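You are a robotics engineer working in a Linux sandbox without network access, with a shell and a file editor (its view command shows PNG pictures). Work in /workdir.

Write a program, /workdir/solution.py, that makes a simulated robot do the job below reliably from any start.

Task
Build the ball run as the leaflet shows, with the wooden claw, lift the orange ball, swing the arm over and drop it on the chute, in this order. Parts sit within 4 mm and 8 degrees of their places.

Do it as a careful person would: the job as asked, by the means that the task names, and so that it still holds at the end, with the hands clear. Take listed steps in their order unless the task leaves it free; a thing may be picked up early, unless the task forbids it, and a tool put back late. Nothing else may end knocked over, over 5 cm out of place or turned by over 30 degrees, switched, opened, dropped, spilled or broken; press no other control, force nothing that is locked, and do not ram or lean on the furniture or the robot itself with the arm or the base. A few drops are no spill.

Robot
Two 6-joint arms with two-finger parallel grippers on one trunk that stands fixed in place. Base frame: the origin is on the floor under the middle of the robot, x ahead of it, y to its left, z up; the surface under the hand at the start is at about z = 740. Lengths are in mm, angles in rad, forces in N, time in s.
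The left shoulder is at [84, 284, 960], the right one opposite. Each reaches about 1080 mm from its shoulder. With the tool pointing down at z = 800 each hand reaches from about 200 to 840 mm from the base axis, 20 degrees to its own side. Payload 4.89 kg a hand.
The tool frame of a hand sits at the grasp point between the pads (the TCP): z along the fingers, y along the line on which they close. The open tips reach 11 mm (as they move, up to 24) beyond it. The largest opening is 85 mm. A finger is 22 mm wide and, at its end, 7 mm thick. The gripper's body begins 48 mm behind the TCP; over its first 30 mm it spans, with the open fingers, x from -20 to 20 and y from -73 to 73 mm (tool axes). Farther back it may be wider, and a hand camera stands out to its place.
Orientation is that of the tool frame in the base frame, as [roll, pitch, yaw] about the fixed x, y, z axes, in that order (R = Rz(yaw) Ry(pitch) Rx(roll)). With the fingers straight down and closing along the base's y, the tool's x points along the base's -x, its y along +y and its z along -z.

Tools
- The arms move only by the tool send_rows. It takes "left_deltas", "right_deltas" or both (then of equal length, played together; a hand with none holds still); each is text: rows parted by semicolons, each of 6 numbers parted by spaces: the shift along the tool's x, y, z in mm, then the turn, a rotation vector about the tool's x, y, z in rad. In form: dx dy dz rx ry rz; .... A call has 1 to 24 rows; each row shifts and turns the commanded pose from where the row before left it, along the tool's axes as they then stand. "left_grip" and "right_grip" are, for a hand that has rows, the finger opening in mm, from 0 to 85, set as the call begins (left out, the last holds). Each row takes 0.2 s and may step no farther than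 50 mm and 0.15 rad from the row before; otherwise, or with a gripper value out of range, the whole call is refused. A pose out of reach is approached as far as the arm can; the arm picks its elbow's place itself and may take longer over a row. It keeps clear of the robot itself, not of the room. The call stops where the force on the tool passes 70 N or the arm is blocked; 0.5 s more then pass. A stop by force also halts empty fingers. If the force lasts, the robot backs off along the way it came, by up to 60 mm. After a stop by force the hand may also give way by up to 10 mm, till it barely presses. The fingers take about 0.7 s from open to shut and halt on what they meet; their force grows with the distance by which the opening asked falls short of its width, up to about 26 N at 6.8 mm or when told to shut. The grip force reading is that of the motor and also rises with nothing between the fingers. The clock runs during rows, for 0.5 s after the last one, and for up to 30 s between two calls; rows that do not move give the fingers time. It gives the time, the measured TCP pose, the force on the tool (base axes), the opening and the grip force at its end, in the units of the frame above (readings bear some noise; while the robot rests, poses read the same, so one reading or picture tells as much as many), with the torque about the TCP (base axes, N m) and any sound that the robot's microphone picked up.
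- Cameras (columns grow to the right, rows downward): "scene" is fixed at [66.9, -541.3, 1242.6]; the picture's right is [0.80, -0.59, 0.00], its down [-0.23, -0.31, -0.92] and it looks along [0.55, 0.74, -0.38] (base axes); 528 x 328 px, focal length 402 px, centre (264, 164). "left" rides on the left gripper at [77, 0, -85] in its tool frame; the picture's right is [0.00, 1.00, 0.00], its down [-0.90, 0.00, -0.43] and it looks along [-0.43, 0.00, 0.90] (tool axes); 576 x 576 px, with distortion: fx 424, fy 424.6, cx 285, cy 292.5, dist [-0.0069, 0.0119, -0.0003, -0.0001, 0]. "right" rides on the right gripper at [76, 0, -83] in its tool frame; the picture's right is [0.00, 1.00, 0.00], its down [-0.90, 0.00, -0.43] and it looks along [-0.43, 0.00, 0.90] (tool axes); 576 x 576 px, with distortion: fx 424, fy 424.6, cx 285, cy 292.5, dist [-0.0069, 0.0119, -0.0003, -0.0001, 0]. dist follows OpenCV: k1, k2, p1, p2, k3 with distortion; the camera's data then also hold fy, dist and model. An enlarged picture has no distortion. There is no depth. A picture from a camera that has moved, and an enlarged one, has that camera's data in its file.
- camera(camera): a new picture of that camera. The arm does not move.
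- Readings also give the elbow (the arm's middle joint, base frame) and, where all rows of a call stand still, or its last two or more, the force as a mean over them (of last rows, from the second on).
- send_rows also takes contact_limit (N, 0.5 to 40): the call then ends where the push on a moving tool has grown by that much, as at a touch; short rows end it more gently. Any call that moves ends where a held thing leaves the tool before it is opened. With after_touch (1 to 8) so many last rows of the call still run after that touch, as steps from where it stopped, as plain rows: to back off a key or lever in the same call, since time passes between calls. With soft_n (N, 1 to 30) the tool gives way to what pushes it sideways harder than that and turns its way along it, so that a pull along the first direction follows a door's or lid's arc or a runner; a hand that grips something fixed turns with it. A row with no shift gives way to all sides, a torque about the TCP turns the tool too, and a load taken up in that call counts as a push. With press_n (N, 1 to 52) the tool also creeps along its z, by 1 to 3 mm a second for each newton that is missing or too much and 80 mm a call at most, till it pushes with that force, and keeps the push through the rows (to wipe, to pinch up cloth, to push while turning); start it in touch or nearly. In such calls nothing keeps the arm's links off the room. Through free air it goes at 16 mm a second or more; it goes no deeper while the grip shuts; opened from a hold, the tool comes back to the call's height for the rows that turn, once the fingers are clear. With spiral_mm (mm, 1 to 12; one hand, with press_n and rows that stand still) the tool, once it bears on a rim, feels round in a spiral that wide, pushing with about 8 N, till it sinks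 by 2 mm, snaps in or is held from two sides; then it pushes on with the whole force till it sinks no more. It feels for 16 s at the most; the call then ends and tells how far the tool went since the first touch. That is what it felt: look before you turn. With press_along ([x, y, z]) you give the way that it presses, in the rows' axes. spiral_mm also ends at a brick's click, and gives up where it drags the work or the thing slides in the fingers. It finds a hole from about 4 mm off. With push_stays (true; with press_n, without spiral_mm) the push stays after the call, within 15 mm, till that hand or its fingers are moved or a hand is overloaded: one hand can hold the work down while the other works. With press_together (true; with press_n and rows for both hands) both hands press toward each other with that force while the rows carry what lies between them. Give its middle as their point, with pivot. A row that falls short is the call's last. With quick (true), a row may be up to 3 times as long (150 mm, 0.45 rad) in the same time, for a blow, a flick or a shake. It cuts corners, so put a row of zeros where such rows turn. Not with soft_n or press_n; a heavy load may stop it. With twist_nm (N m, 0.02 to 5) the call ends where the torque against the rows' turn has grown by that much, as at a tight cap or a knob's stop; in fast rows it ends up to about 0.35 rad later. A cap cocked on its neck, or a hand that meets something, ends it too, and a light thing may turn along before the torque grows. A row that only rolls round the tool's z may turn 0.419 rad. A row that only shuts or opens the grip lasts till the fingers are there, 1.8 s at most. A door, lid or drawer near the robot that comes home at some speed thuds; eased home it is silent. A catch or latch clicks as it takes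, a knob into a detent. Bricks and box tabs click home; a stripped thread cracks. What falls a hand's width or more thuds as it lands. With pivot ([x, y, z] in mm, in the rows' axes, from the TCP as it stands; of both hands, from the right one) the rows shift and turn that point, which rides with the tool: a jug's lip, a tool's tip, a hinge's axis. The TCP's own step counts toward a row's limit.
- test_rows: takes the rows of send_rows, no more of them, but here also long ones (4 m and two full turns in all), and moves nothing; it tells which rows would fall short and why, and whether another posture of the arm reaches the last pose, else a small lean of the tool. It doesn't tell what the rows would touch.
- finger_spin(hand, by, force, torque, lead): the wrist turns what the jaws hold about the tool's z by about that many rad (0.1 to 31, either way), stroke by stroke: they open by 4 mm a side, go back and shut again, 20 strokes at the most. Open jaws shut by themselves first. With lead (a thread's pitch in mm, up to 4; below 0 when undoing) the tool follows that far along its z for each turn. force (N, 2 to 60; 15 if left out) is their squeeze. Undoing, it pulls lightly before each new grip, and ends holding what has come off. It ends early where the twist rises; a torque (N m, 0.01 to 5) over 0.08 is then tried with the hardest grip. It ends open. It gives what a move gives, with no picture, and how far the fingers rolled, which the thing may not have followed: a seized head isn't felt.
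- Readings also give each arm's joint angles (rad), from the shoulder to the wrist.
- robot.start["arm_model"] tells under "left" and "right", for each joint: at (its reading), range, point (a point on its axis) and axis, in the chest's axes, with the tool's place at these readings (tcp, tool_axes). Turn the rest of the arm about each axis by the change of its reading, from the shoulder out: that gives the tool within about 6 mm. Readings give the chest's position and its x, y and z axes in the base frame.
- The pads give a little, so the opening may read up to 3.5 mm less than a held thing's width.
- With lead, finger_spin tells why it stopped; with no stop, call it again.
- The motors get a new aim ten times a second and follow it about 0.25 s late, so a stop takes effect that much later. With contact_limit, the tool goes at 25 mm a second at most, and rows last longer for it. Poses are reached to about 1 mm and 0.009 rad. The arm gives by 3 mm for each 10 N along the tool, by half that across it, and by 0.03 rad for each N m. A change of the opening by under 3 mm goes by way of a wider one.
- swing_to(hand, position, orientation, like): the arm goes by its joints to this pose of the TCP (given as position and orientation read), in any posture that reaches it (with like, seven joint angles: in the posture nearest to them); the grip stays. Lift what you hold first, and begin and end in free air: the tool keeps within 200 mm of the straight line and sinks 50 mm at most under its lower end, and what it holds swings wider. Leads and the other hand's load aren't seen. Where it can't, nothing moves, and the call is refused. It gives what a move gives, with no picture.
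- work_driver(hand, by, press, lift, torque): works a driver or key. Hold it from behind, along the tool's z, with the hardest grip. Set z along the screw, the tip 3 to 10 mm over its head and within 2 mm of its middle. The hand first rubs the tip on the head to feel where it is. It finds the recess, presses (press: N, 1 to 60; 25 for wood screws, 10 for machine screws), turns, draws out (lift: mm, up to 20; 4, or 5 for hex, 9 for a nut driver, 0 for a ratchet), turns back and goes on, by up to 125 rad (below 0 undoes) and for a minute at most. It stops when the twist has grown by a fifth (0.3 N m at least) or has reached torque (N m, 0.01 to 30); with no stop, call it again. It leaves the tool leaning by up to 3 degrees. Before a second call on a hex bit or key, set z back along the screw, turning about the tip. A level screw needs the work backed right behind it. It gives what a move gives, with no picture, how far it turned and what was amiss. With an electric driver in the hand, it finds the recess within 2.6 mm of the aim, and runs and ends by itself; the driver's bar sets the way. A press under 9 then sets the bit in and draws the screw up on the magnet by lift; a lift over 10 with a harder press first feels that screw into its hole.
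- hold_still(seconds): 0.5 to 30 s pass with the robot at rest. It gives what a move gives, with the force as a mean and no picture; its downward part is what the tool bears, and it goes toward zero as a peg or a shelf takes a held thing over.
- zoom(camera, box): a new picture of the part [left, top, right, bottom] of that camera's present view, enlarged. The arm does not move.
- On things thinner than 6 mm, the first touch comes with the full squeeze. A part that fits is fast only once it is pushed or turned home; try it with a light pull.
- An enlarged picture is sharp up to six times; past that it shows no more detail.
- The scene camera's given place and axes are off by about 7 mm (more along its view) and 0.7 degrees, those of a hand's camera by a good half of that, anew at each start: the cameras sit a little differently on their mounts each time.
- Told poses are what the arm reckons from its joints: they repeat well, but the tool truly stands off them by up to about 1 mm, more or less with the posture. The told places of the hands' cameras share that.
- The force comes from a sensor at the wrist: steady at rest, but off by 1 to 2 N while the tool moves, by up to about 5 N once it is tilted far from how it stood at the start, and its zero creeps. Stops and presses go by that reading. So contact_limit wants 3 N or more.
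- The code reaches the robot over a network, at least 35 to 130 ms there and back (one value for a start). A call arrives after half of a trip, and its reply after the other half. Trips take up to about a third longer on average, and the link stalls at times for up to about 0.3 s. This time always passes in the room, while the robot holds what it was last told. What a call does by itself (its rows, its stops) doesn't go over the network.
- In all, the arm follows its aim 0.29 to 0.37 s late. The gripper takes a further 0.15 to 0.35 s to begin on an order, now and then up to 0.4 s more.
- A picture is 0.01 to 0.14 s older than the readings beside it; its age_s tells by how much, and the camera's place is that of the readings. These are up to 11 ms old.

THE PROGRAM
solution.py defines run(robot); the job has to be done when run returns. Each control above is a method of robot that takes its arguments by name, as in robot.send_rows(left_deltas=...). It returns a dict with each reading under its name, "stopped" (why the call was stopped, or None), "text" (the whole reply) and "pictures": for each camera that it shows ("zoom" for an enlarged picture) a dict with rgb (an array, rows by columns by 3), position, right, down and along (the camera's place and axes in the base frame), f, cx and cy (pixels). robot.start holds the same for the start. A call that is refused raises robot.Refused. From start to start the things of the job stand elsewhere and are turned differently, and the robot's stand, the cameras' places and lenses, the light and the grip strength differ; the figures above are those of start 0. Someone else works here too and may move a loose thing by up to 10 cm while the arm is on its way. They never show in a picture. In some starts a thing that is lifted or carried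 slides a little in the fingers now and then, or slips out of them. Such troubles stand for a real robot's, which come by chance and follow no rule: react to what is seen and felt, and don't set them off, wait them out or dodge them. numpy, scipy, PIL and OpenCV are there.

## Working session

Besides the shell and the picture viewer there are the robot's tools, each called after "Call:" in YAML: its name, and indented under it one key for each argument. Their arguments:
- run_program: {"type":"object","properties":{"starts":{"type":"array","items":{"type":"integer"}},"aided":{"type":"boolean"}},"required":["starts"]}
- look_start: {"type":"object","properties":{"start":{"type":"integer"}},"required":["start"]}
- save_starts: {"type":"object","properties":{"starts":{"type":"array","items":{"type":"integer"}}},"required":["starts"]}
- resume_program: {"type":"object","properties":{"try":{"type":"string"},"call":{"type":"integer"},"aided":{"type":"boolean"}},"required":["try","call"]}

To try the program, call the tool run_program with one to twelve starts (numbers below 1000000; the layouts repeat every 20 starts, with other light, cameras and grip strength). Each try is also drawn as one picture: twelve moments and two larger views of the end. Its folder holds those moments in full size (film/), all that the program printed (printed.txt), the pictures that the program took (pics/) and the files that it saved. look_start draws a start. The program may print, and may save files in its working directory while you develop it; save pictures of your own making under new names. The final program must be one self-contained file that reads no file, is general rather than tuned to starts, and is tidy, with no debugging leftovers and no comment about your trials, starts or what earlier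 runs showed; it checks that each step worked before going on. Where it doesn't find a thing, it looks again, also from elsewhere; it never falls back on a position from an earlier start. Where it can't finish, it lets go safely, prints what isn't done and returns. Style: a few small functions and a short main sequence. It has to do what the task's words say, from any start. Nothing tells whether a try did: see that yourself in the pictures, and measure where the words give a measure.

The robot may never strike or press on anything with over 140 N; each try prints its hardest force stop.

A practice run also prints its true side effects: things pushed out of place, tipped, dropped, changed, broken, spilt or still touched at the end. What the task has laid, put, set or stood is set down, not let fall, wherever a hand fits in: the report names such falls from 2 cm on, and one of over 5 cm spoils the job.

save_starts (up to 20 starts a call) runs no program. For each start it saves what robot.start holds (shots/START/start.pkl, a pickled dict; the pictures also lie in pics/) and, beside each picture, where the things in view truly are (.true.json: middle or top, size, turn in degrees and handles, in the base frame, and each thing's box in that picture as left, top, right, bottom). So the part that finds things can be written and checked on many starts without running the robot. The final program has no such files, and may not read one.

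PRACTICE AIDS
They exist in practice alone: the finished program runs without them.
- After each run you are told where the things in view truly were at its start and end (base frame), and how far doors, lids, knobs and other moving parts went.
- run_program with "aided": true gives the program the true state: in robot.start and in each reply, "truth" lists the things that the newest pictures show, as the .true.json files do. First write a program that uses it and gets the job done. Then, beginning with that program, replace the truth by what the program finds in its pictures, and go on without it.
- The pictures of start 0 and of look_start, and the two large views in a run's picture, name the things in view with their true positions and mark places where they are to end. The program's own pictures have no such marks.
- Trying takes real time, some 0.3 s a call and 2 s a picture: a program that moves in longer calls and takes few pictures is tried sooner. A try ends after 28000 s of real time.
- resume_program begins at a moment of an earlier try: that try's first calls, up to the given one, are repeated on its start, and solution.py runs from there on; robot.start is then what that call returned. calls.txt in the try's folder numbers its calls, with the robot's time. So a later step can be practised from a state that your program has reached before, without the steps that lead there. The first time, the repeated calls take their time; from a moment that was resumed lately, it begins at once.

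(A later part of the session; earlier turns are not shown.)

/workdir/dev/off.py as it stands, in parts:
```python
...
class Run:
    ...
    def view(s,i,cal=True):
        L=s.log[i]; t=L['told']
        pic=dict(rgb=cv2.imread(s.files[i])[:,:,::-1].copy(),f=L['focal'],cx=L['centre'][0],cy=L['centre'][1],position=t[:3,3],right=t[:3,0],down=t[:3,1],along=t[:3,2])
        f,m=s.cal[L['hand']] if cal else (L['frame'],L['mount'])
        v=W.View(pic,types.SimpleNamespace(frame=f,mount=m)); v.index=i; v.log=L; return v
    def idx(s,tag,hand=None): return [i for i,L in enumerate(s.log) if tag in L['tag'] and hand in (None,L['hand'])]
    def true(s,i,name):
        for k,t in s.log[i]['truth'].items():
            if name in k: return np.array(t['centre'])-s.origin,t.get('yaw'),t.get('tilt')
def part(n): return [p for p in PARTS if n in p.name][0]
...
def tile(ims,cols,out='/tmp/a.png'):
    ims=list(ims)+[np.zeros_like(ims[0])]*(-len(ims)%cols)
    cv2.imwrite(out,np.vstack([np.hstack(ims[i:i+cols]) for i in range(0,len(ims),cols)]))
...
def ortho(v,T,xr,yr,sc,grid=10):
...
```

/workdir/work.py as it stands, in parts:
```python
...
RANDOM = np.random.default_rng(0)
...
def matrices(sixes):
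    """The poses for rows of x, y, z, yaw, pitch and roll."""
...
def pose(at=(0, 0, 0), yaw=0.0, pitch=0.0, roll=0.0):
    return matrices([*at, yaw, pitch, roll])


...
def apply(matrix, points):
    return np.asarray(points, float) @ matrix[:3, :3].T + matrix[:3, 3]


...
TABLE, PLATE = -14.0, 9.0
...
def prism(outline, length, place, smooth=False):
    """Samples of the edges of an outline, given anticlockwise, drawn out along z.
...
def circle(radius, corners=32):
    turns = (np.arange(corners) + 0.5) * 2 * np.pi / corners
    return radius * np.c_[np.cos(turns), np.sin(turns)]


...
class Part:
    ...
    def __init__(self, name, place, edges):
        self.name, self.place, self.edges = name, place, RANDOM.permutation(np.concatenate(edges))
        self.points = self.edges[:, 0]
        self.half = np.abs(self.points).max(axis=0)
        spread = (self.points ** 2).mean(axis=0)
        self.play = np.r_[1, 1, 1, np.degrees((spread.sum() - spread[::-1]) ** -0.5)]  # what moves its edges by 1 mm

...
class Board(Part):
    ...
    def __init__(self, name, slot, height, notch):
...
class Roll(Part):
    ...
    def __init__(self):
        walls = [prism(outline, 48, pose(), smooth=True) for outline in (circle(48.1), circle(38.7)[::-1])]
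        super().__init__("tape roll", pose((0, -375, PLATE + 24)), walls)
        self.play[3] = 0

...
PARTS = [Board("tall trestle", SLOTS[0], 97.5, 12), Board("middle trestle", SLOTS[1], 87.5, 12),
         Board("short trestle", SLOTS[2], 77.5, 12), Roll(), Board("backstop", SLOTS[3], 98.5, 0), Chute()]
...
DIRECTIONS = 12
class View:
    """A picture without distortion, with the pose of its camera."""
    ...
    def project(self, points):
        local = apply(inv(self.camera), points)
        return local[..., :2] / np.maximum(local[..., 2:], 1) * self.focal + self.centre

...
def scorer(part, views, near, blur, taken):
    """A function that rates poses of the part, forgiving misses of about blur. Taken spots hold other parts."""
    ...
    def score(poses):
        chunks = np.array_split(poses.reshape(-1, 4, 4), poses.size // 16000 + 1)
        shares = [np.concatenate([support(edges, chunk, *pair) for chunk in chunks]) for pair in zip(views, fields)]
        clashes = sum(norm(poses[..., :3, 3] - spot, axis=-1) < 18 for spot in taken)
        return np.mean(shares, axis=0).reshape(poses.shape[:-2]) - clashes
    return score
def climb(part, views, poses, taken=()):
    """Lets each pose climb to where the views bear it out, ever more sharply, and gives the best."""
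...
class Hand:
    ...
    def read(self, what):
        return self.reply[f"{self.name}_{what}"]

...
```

View /tmp/a.png

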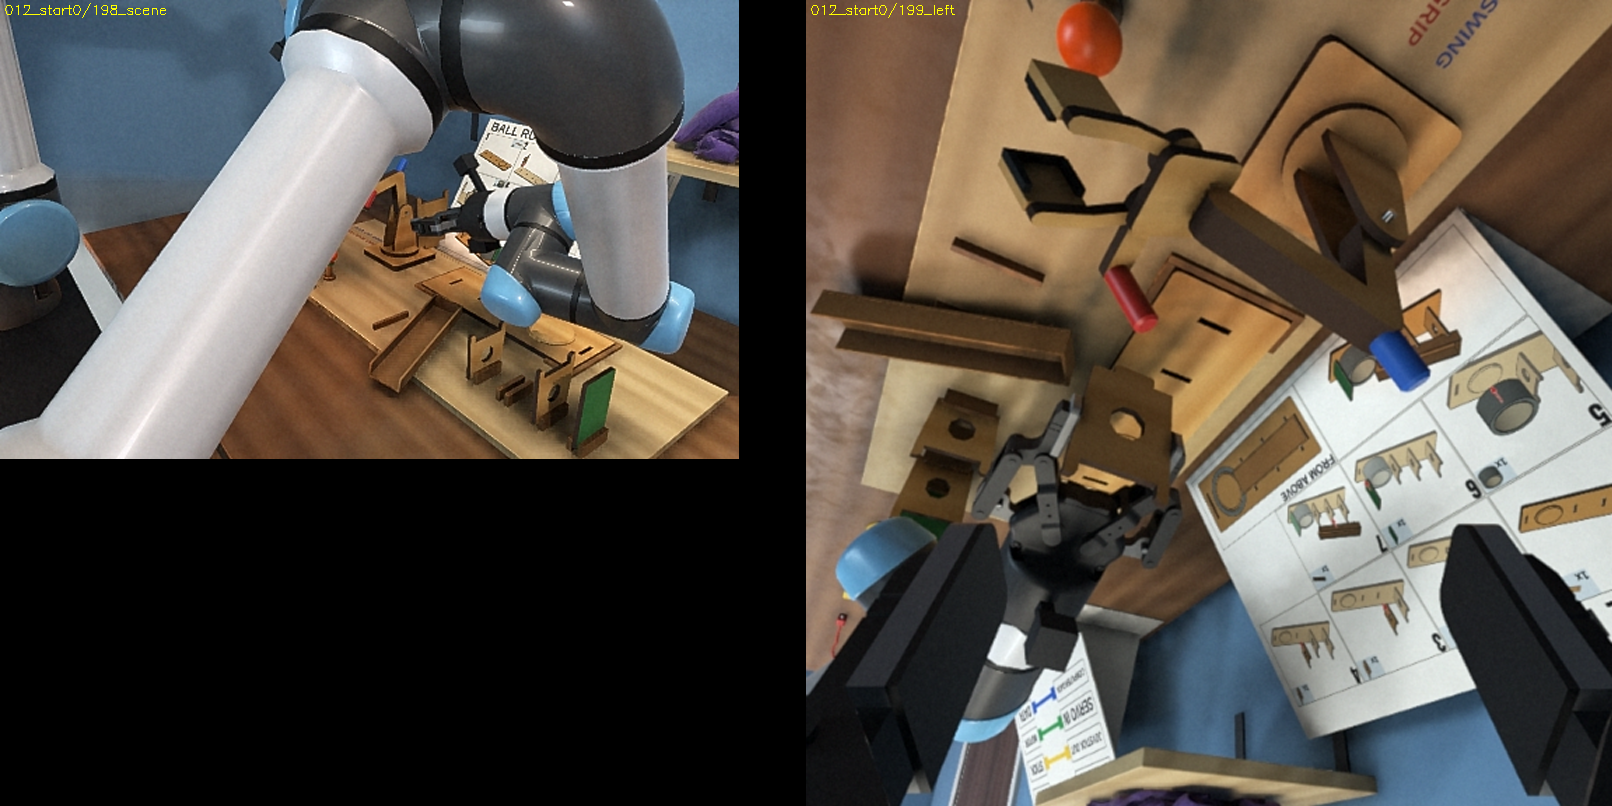

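```bash
cd /workdir
cat > /tmp/p5.py <<'EOF'
import sys,time; sys.path.insert(0,'/workdir/dev')
from off import *
def per(p,vs,T): return np.array([[scorer(p,[v],T[:3,3],b,())(T) for v in vs] for b in (.5,)]).ravel()
for d in ['runs/010_start25','runs/010_start47','runs/010_start33','runs/010_start34']:
    r=Run(d)
    for n in ['chute','roll','tall','short','backstop']:
        p=part(n); ns=[r.view(i) for i in r.idx('near '+n)]; tr=r.true(ns[1].index,n)
        G=np.array([pose(tr[0],tr[1]+y,0,k) @ matrices(RANDOM.normal(0,2,6)) for y in (0,180) for k in (tr[2],-tr[2],0) for _ in range(3)])
        m=climb(p,ns,G); out=[]
        for q in ('chute','roll','tall','backstop'):
            q=part(q); G=np.array([pose(tr[0]+RANDOM.normal(0,30,3)*(1,1,.3),RANDOM.uniform(0,360),0,RANDOM.choice([0,90])) for _ in range(30)])
            f=climb(q,ns,G,[t['centre']-r.origin for k,t in ns[1].log['truth'].items() if any(x.name in k for x in PARTS) and (q is p or 1)])
            out.append(per(q,ns,f.pose))
        print(d[-2:],n[:5],tr[2],'err',(m.pose[:3,3]-tr[0]).round(),per(p,ns,m.pose),'false',*out)
EOF
python /tmp/p5.py
```

```text
25 chute 19 err [-0.  1.  0.] [0.4  0.49] false [0.26 0.2 ] [0.22 0.  ] [0.41 0.01] [0.19 0.26]
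25 roll 16 err [-0. -0.  1.] [0.34 0.39] false [0.12 0.02] [0.02 0.19] [0.18 0.02] [0.1  0.09]
25 tall 90 err [-0.  0.  1.] [0.35 0.34] false [0.03 0.07] [0.24 0.03] [0.25 0.  ] [0.   0.52]
25 short 1 err [-0.  0.  0.] [0.45 0.53] false [0.   0.11] [0.19 0.01] [ 0.26 -0.  ] [0.23 0.05]
25 backs 0 err [-0.  1.  1.] [0.57 0.51] false [-0.    0.14] [0.01 0.22] [0.12 0.28] [-0.01  0.45]
47 chute 4 err [-0. -1. -0.] [0.5  0.43] false [0.22 0.15] [ 0.29 -0.01] [0.08 0.31] [ 0.41 -0.04]
47 roll 0 err [-1. -1.  0.] [0.32 0.37] false [0.1  0.08] [0.18 0.17] [0.24 0.25] [0.13 0.17]
47 tall 3 err [-0.  0. -0.] [0.52 0.5 ] false [0.05 0.14] [0.19 0.02] [0.3  0.03] [-0.   0.5]
47 short 62 err [ 3. -1.  1.] [0.18 0.19] false [0.09 0.04] [0.08 0.04] [ 0.22 -0.  ] [0.2  0.06]
47 backs 87 err [ 0. -0. -0.] [0.4  0.49] false [0.09 0.08] [0.22 0.04] [0.12 0.15] [0.02 0.38]
33 chute 28 err [0. 0. 0.] [0.51 0.55] false [0.1  0.34] [0.02 0.29] [0.15 0.47] [0.22 0.27]
33 roll 16 err [-0.  0.  1.] [0.34 0.45] false [0.02 0.11] [0.01 0.21] [0.18 0.04] [0.04 0.21]
33 tall 0 err [-0.  1.  1.] [0.49 0.6 ] false [0.12 0.08] [ 0.32 -0.  ] [0.14 0.23] [0.17 0.26]
33 short 90 err [0. 0. 0.] [0.49 0.52] false [0.1  0.22] [0.05 0.06] [0.19 0.14] [0.16 0.26]
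33 backs 0 err [1. 0. 0.] [0.56 0.58] false [ 0.16 -0.  ] [0.02 0.27] [0.32 0.  ] [0.25 0.13]
34 chute 19 err [-0.  1.  0.] [0.49 0.44] false [0.12 0.19] [0.   0.24] [0.02 0.32] [0.26 0.18]
34 roll 0 err [ 0.  0. -0.] [0.3  0.37] false [0.01 0.11] [0.04 0.16] [0.09 0.08] [0.01 0.22]
34 tall 0 err [0. 0. 1.] [0.45 0.57] false [0.02 0.15] [0.13 0.05] [-0.02  0.47] [0.25 0.21]
34 short 0 err [-0.  1. -0.] [0.57 0.59] false [0.   0.17] [0.09 0.01] [-0.    0.32] [0.02 0.3 ]
34 backs 0 err [0. 0. 0.] [0.61 0.51] false [0.08 0.08] [0.01 0.25] [0.15 0.18] [0.04 0.37]
```

```bash
cd /workdir && python - <<'EOF'
s=open('work.py').read()
s=s.replace("return np.mean(shares, axis=0).reshape(poses.shape[:-2]) - clashes","return (np.mean(shares, axis=0) + 2 * np.min(shares, axis=0)).reshape(poses.shape[:-2]) / 3 - clashes")
s=s.replace('''        walls = [prism(outline, 48, pose(), smooth=True) for outline in (circle(48.1), circle(38.7)[::-1])]
        super().__init__("tape roll", pose((0, -375, PLATE + 24)), walls)''','''        tape, core = (prism(outline, 48, pose(), smooth=True) for outline in (circle(48.1), circle(39.6)[::-1]))
        super().__init__("tape roll", pose((0, -375, PLATE + 24)), [tape, core[core[:, 0, 2] == 24]])''')
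open('work.py','w').write(s)
EOF
cat > /tmp/p5.py <<'EOF'
import sys,time; sys.path.insert(0,'/workdir/dev')
from off import *
cv2.setNumThreads(1)
SAT,LO,SG,COL=map(float,sys.argv[1:5])
def edges(self):
    image = cv2.GaussianBlur(np.sqrt(self.rgb + np.float32(8)), (0, 0), SG)
    image = image @ np.float32([[.4,.4,.2],[COL,0,-COL],[COL/2,-COL,COL/2]]).T
    du, dv = (cv2.Sobel(image, -1, *order) for order in ((1, 0), (0, 1)))
    k=(du*du+dv*dv).argmax(2)[...,None]; du,dv=(np.take_along_axis(a,k,2)[...,0] for a in (du,dv))
    ridge = cv2.Canny(np.int16(du * 100), np.int16(dv * 100), LO, LO*1.75, L2gradient=True) > 0
    du, dv = du[ridge], dv[ridge]
    turns = np.arctan2(du, -dv) - np.arange(DIRECTIONS)[:, None] * np.pi / DIRECTIONS
    layers = np.zeros((DIRECTIONS, *ridge.shape), np.float32)
    layers[:, ridge] = np.cos(turns) ** 20 * np.tanh(np.hypot(du, dv) / SAT)
    return layers
W.View.edges=cached_property(edges); W.View.edges.__set_name__(W.View,'edges')
TR=[];FA=[]
for d in ['runs/010_start25','runs/010_start47','runs/010_start33','runs/010_start34']:
    r=Run(d)
    for n in ['chute','roll','tall','short','backstop']:
        p=part(n); ns=[r.view(i) for i in r.idx('near '+n)]; tr=r.true(ns[1].index,n)
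        G=np.array([pose(tr[0],tr[1]+y,*k) @ matrices(RANDOM.normal(0,2,6)) for y in (0,180) for k in ((0,tr[2]),(0,-tr[2]),(tr[2],0),(-tr[2],0)) for _ in range(3)])
        TR.append(climb(p,ns,G).support)
        for q in ('chute','roll','tall','backstop'):
            q=part(q); G=np.array([pose(tr[0]+RANDOM.normal(0,30,3)*(1,1,.3),RANDOM.uniform(0,360),0,RANDOM.choice([0,90])) for _ in range(20)])
            FA.append(climb(q,ns,G,[t['centre']-r.origin for k,t in ns[1].log['truth'].items() if any(x.name in k for x in PARTS)]).support)
TR=np.reshape(TR,(-1,5));FA=np.reshape(FA,(-1,4))
print(sys.argv[1:],'true min',TR.min(0),'mean',TR.mean(0),'false max',FA.max(0),'mean',FA.mean(0))
EOF
export OMP_NUM_THREADS=1 OPENBLAS_NUM_THREADS=1
(python /tmp/p5.py 1.5 40 .8 0; python /tmp/p5.py .6 30 1 0) & (python /tmp/p5.py .6 30 1 .5; python /tmp/p5.py .4 20 1.2 .5); wait
```

```text
['1.5', '40', '.8', '0'] true min [0.43 0.46 0.34 0.48 0.42] mean [0.47 0.51 0.46 0.51 0.51] false max [0.16 0.1  0.24 0.22] mean [0.06 0.06 0.11 0.13]
['.6', '30', '1', '.5'] true min [0.45 0.48 0.35 0.47 0.44] mean [0.48 0.53 0.46 0.51 0.54] false max [0.16 0.12 0.16 0.2 ] mean [0.07 0.07 0.1  0.13]
['.6', '30', '1', '0'] true min [0.44 0.46 0.34 0.47 0.43] mean [0.47 0.51 0.46 0.51 0.52] false max [0.16 0.12 0.17 0.17] mean [0.06 0.07 0.1  0.12]
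['.4', '20', '1.2', '.5'] true min [0.44 0.48 0.34 0.47 0.43] mean [0.47 0.53 0.45 0.51 0.53] false max [0.15 0.1  0.17 0.21] mean [0.06 0.07 0.1  0.13]
```

```bash
cd /workdir && cat > /tmp/p6.py <<'EOF'
import sys,time; sys.path.insert(0,'/workdir/dev')
from off import *
r=Run('runs/010_start33'); L,R=[r.view(i) for i in r.idx('crane')]
B=pose((0,0,100),0,34.7)
a=ortho(L,B@pose((0,6,0),roll=90),(-150,30),(-50,100),4.4); b=ortho(R,B@pose((0,-6,0),roll=90),(-150,30),(-50,100),4.4)
tile([a,b],2)
for d in ['runs/010_start25','runs/010_start47','runs/010_start33','runs/010_start34']:
    r=Run(d)
    for v in [r.view(i) for i in r.idx('crane')]:
        hsv=cv2.cvtColor(v.rgb,cv2.COLOR_RGB2HSV); o=[]
        for P in [(-170,0,50),apply(B,(-128,-52,-10)),(-40,-40,9),(-200,-40,0)]:
            u,w=v.project(P).astype(int).clip(6,570); o.append(np.median(hsv[w-5:w+6,u-5:u+6].reshape(-1,3),0))
        print(*o)
EOF
python /tmp/p6.py
```

```text
[  8. 230. 199.] [  2. 210. 117.] [ 16. 158. 235.] [ 19. 109. 234.]
[  9. 206. 238.] [  1. 201. 181.] [ 17. 156. 202.] [ 19. 107. 170.]
[  8. 225. 135.] [  2. 201.  78.] [ 15. 161. 162.] [ 18. 105. 177.]
[  9. 199. 243.] [  1. 189. 193.] [ 15. 172. 178.] [ 17. 126. 153.]
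[  8. 240. 148.] [  2. 212.  90.] [ 16. 166. 174.] [ 19. 121. 166.]
[  9. 222. 243.] [  2. 211. 183.] [ 17. 169. 206.] [ 18. 126. 159.]
[  9. 228. 182.] [  1. 200. 116.] [ 17. 153. 206.] [ 20. 101. 211.]
[ 13. 162. 255.] [  1. 187. 255.] [ 19. 153. 255.] [ 18. 113. 232.]
```

View /tmp/a.png

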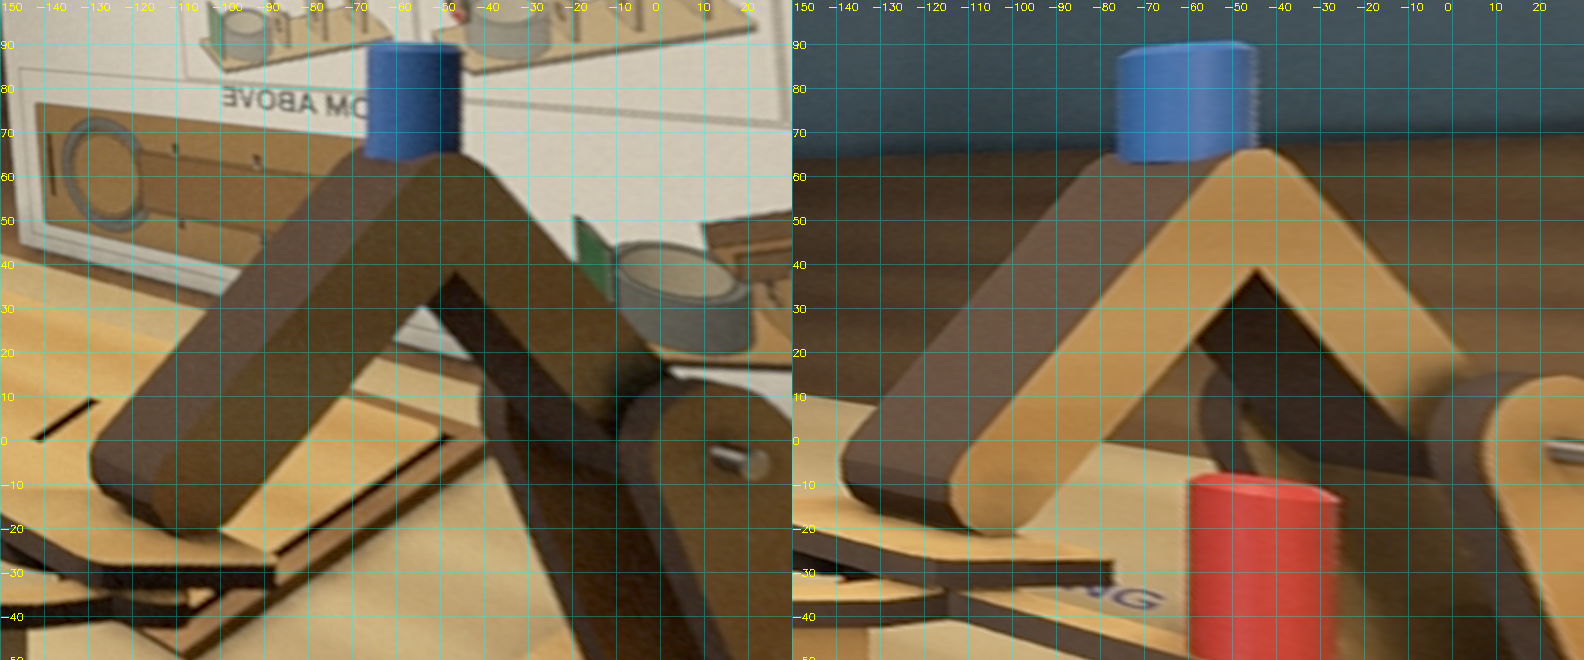

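```bash
cd /workdir && sed -i 's/(0,6,0)/(0,9,0)/; s/(0,-6,0)/(0,-9,0)/; s/4\.4/3.6/g; /^for d/,$d' /tmp/p6.py && python /tmp/p6.py
```

```text
(no output)
```

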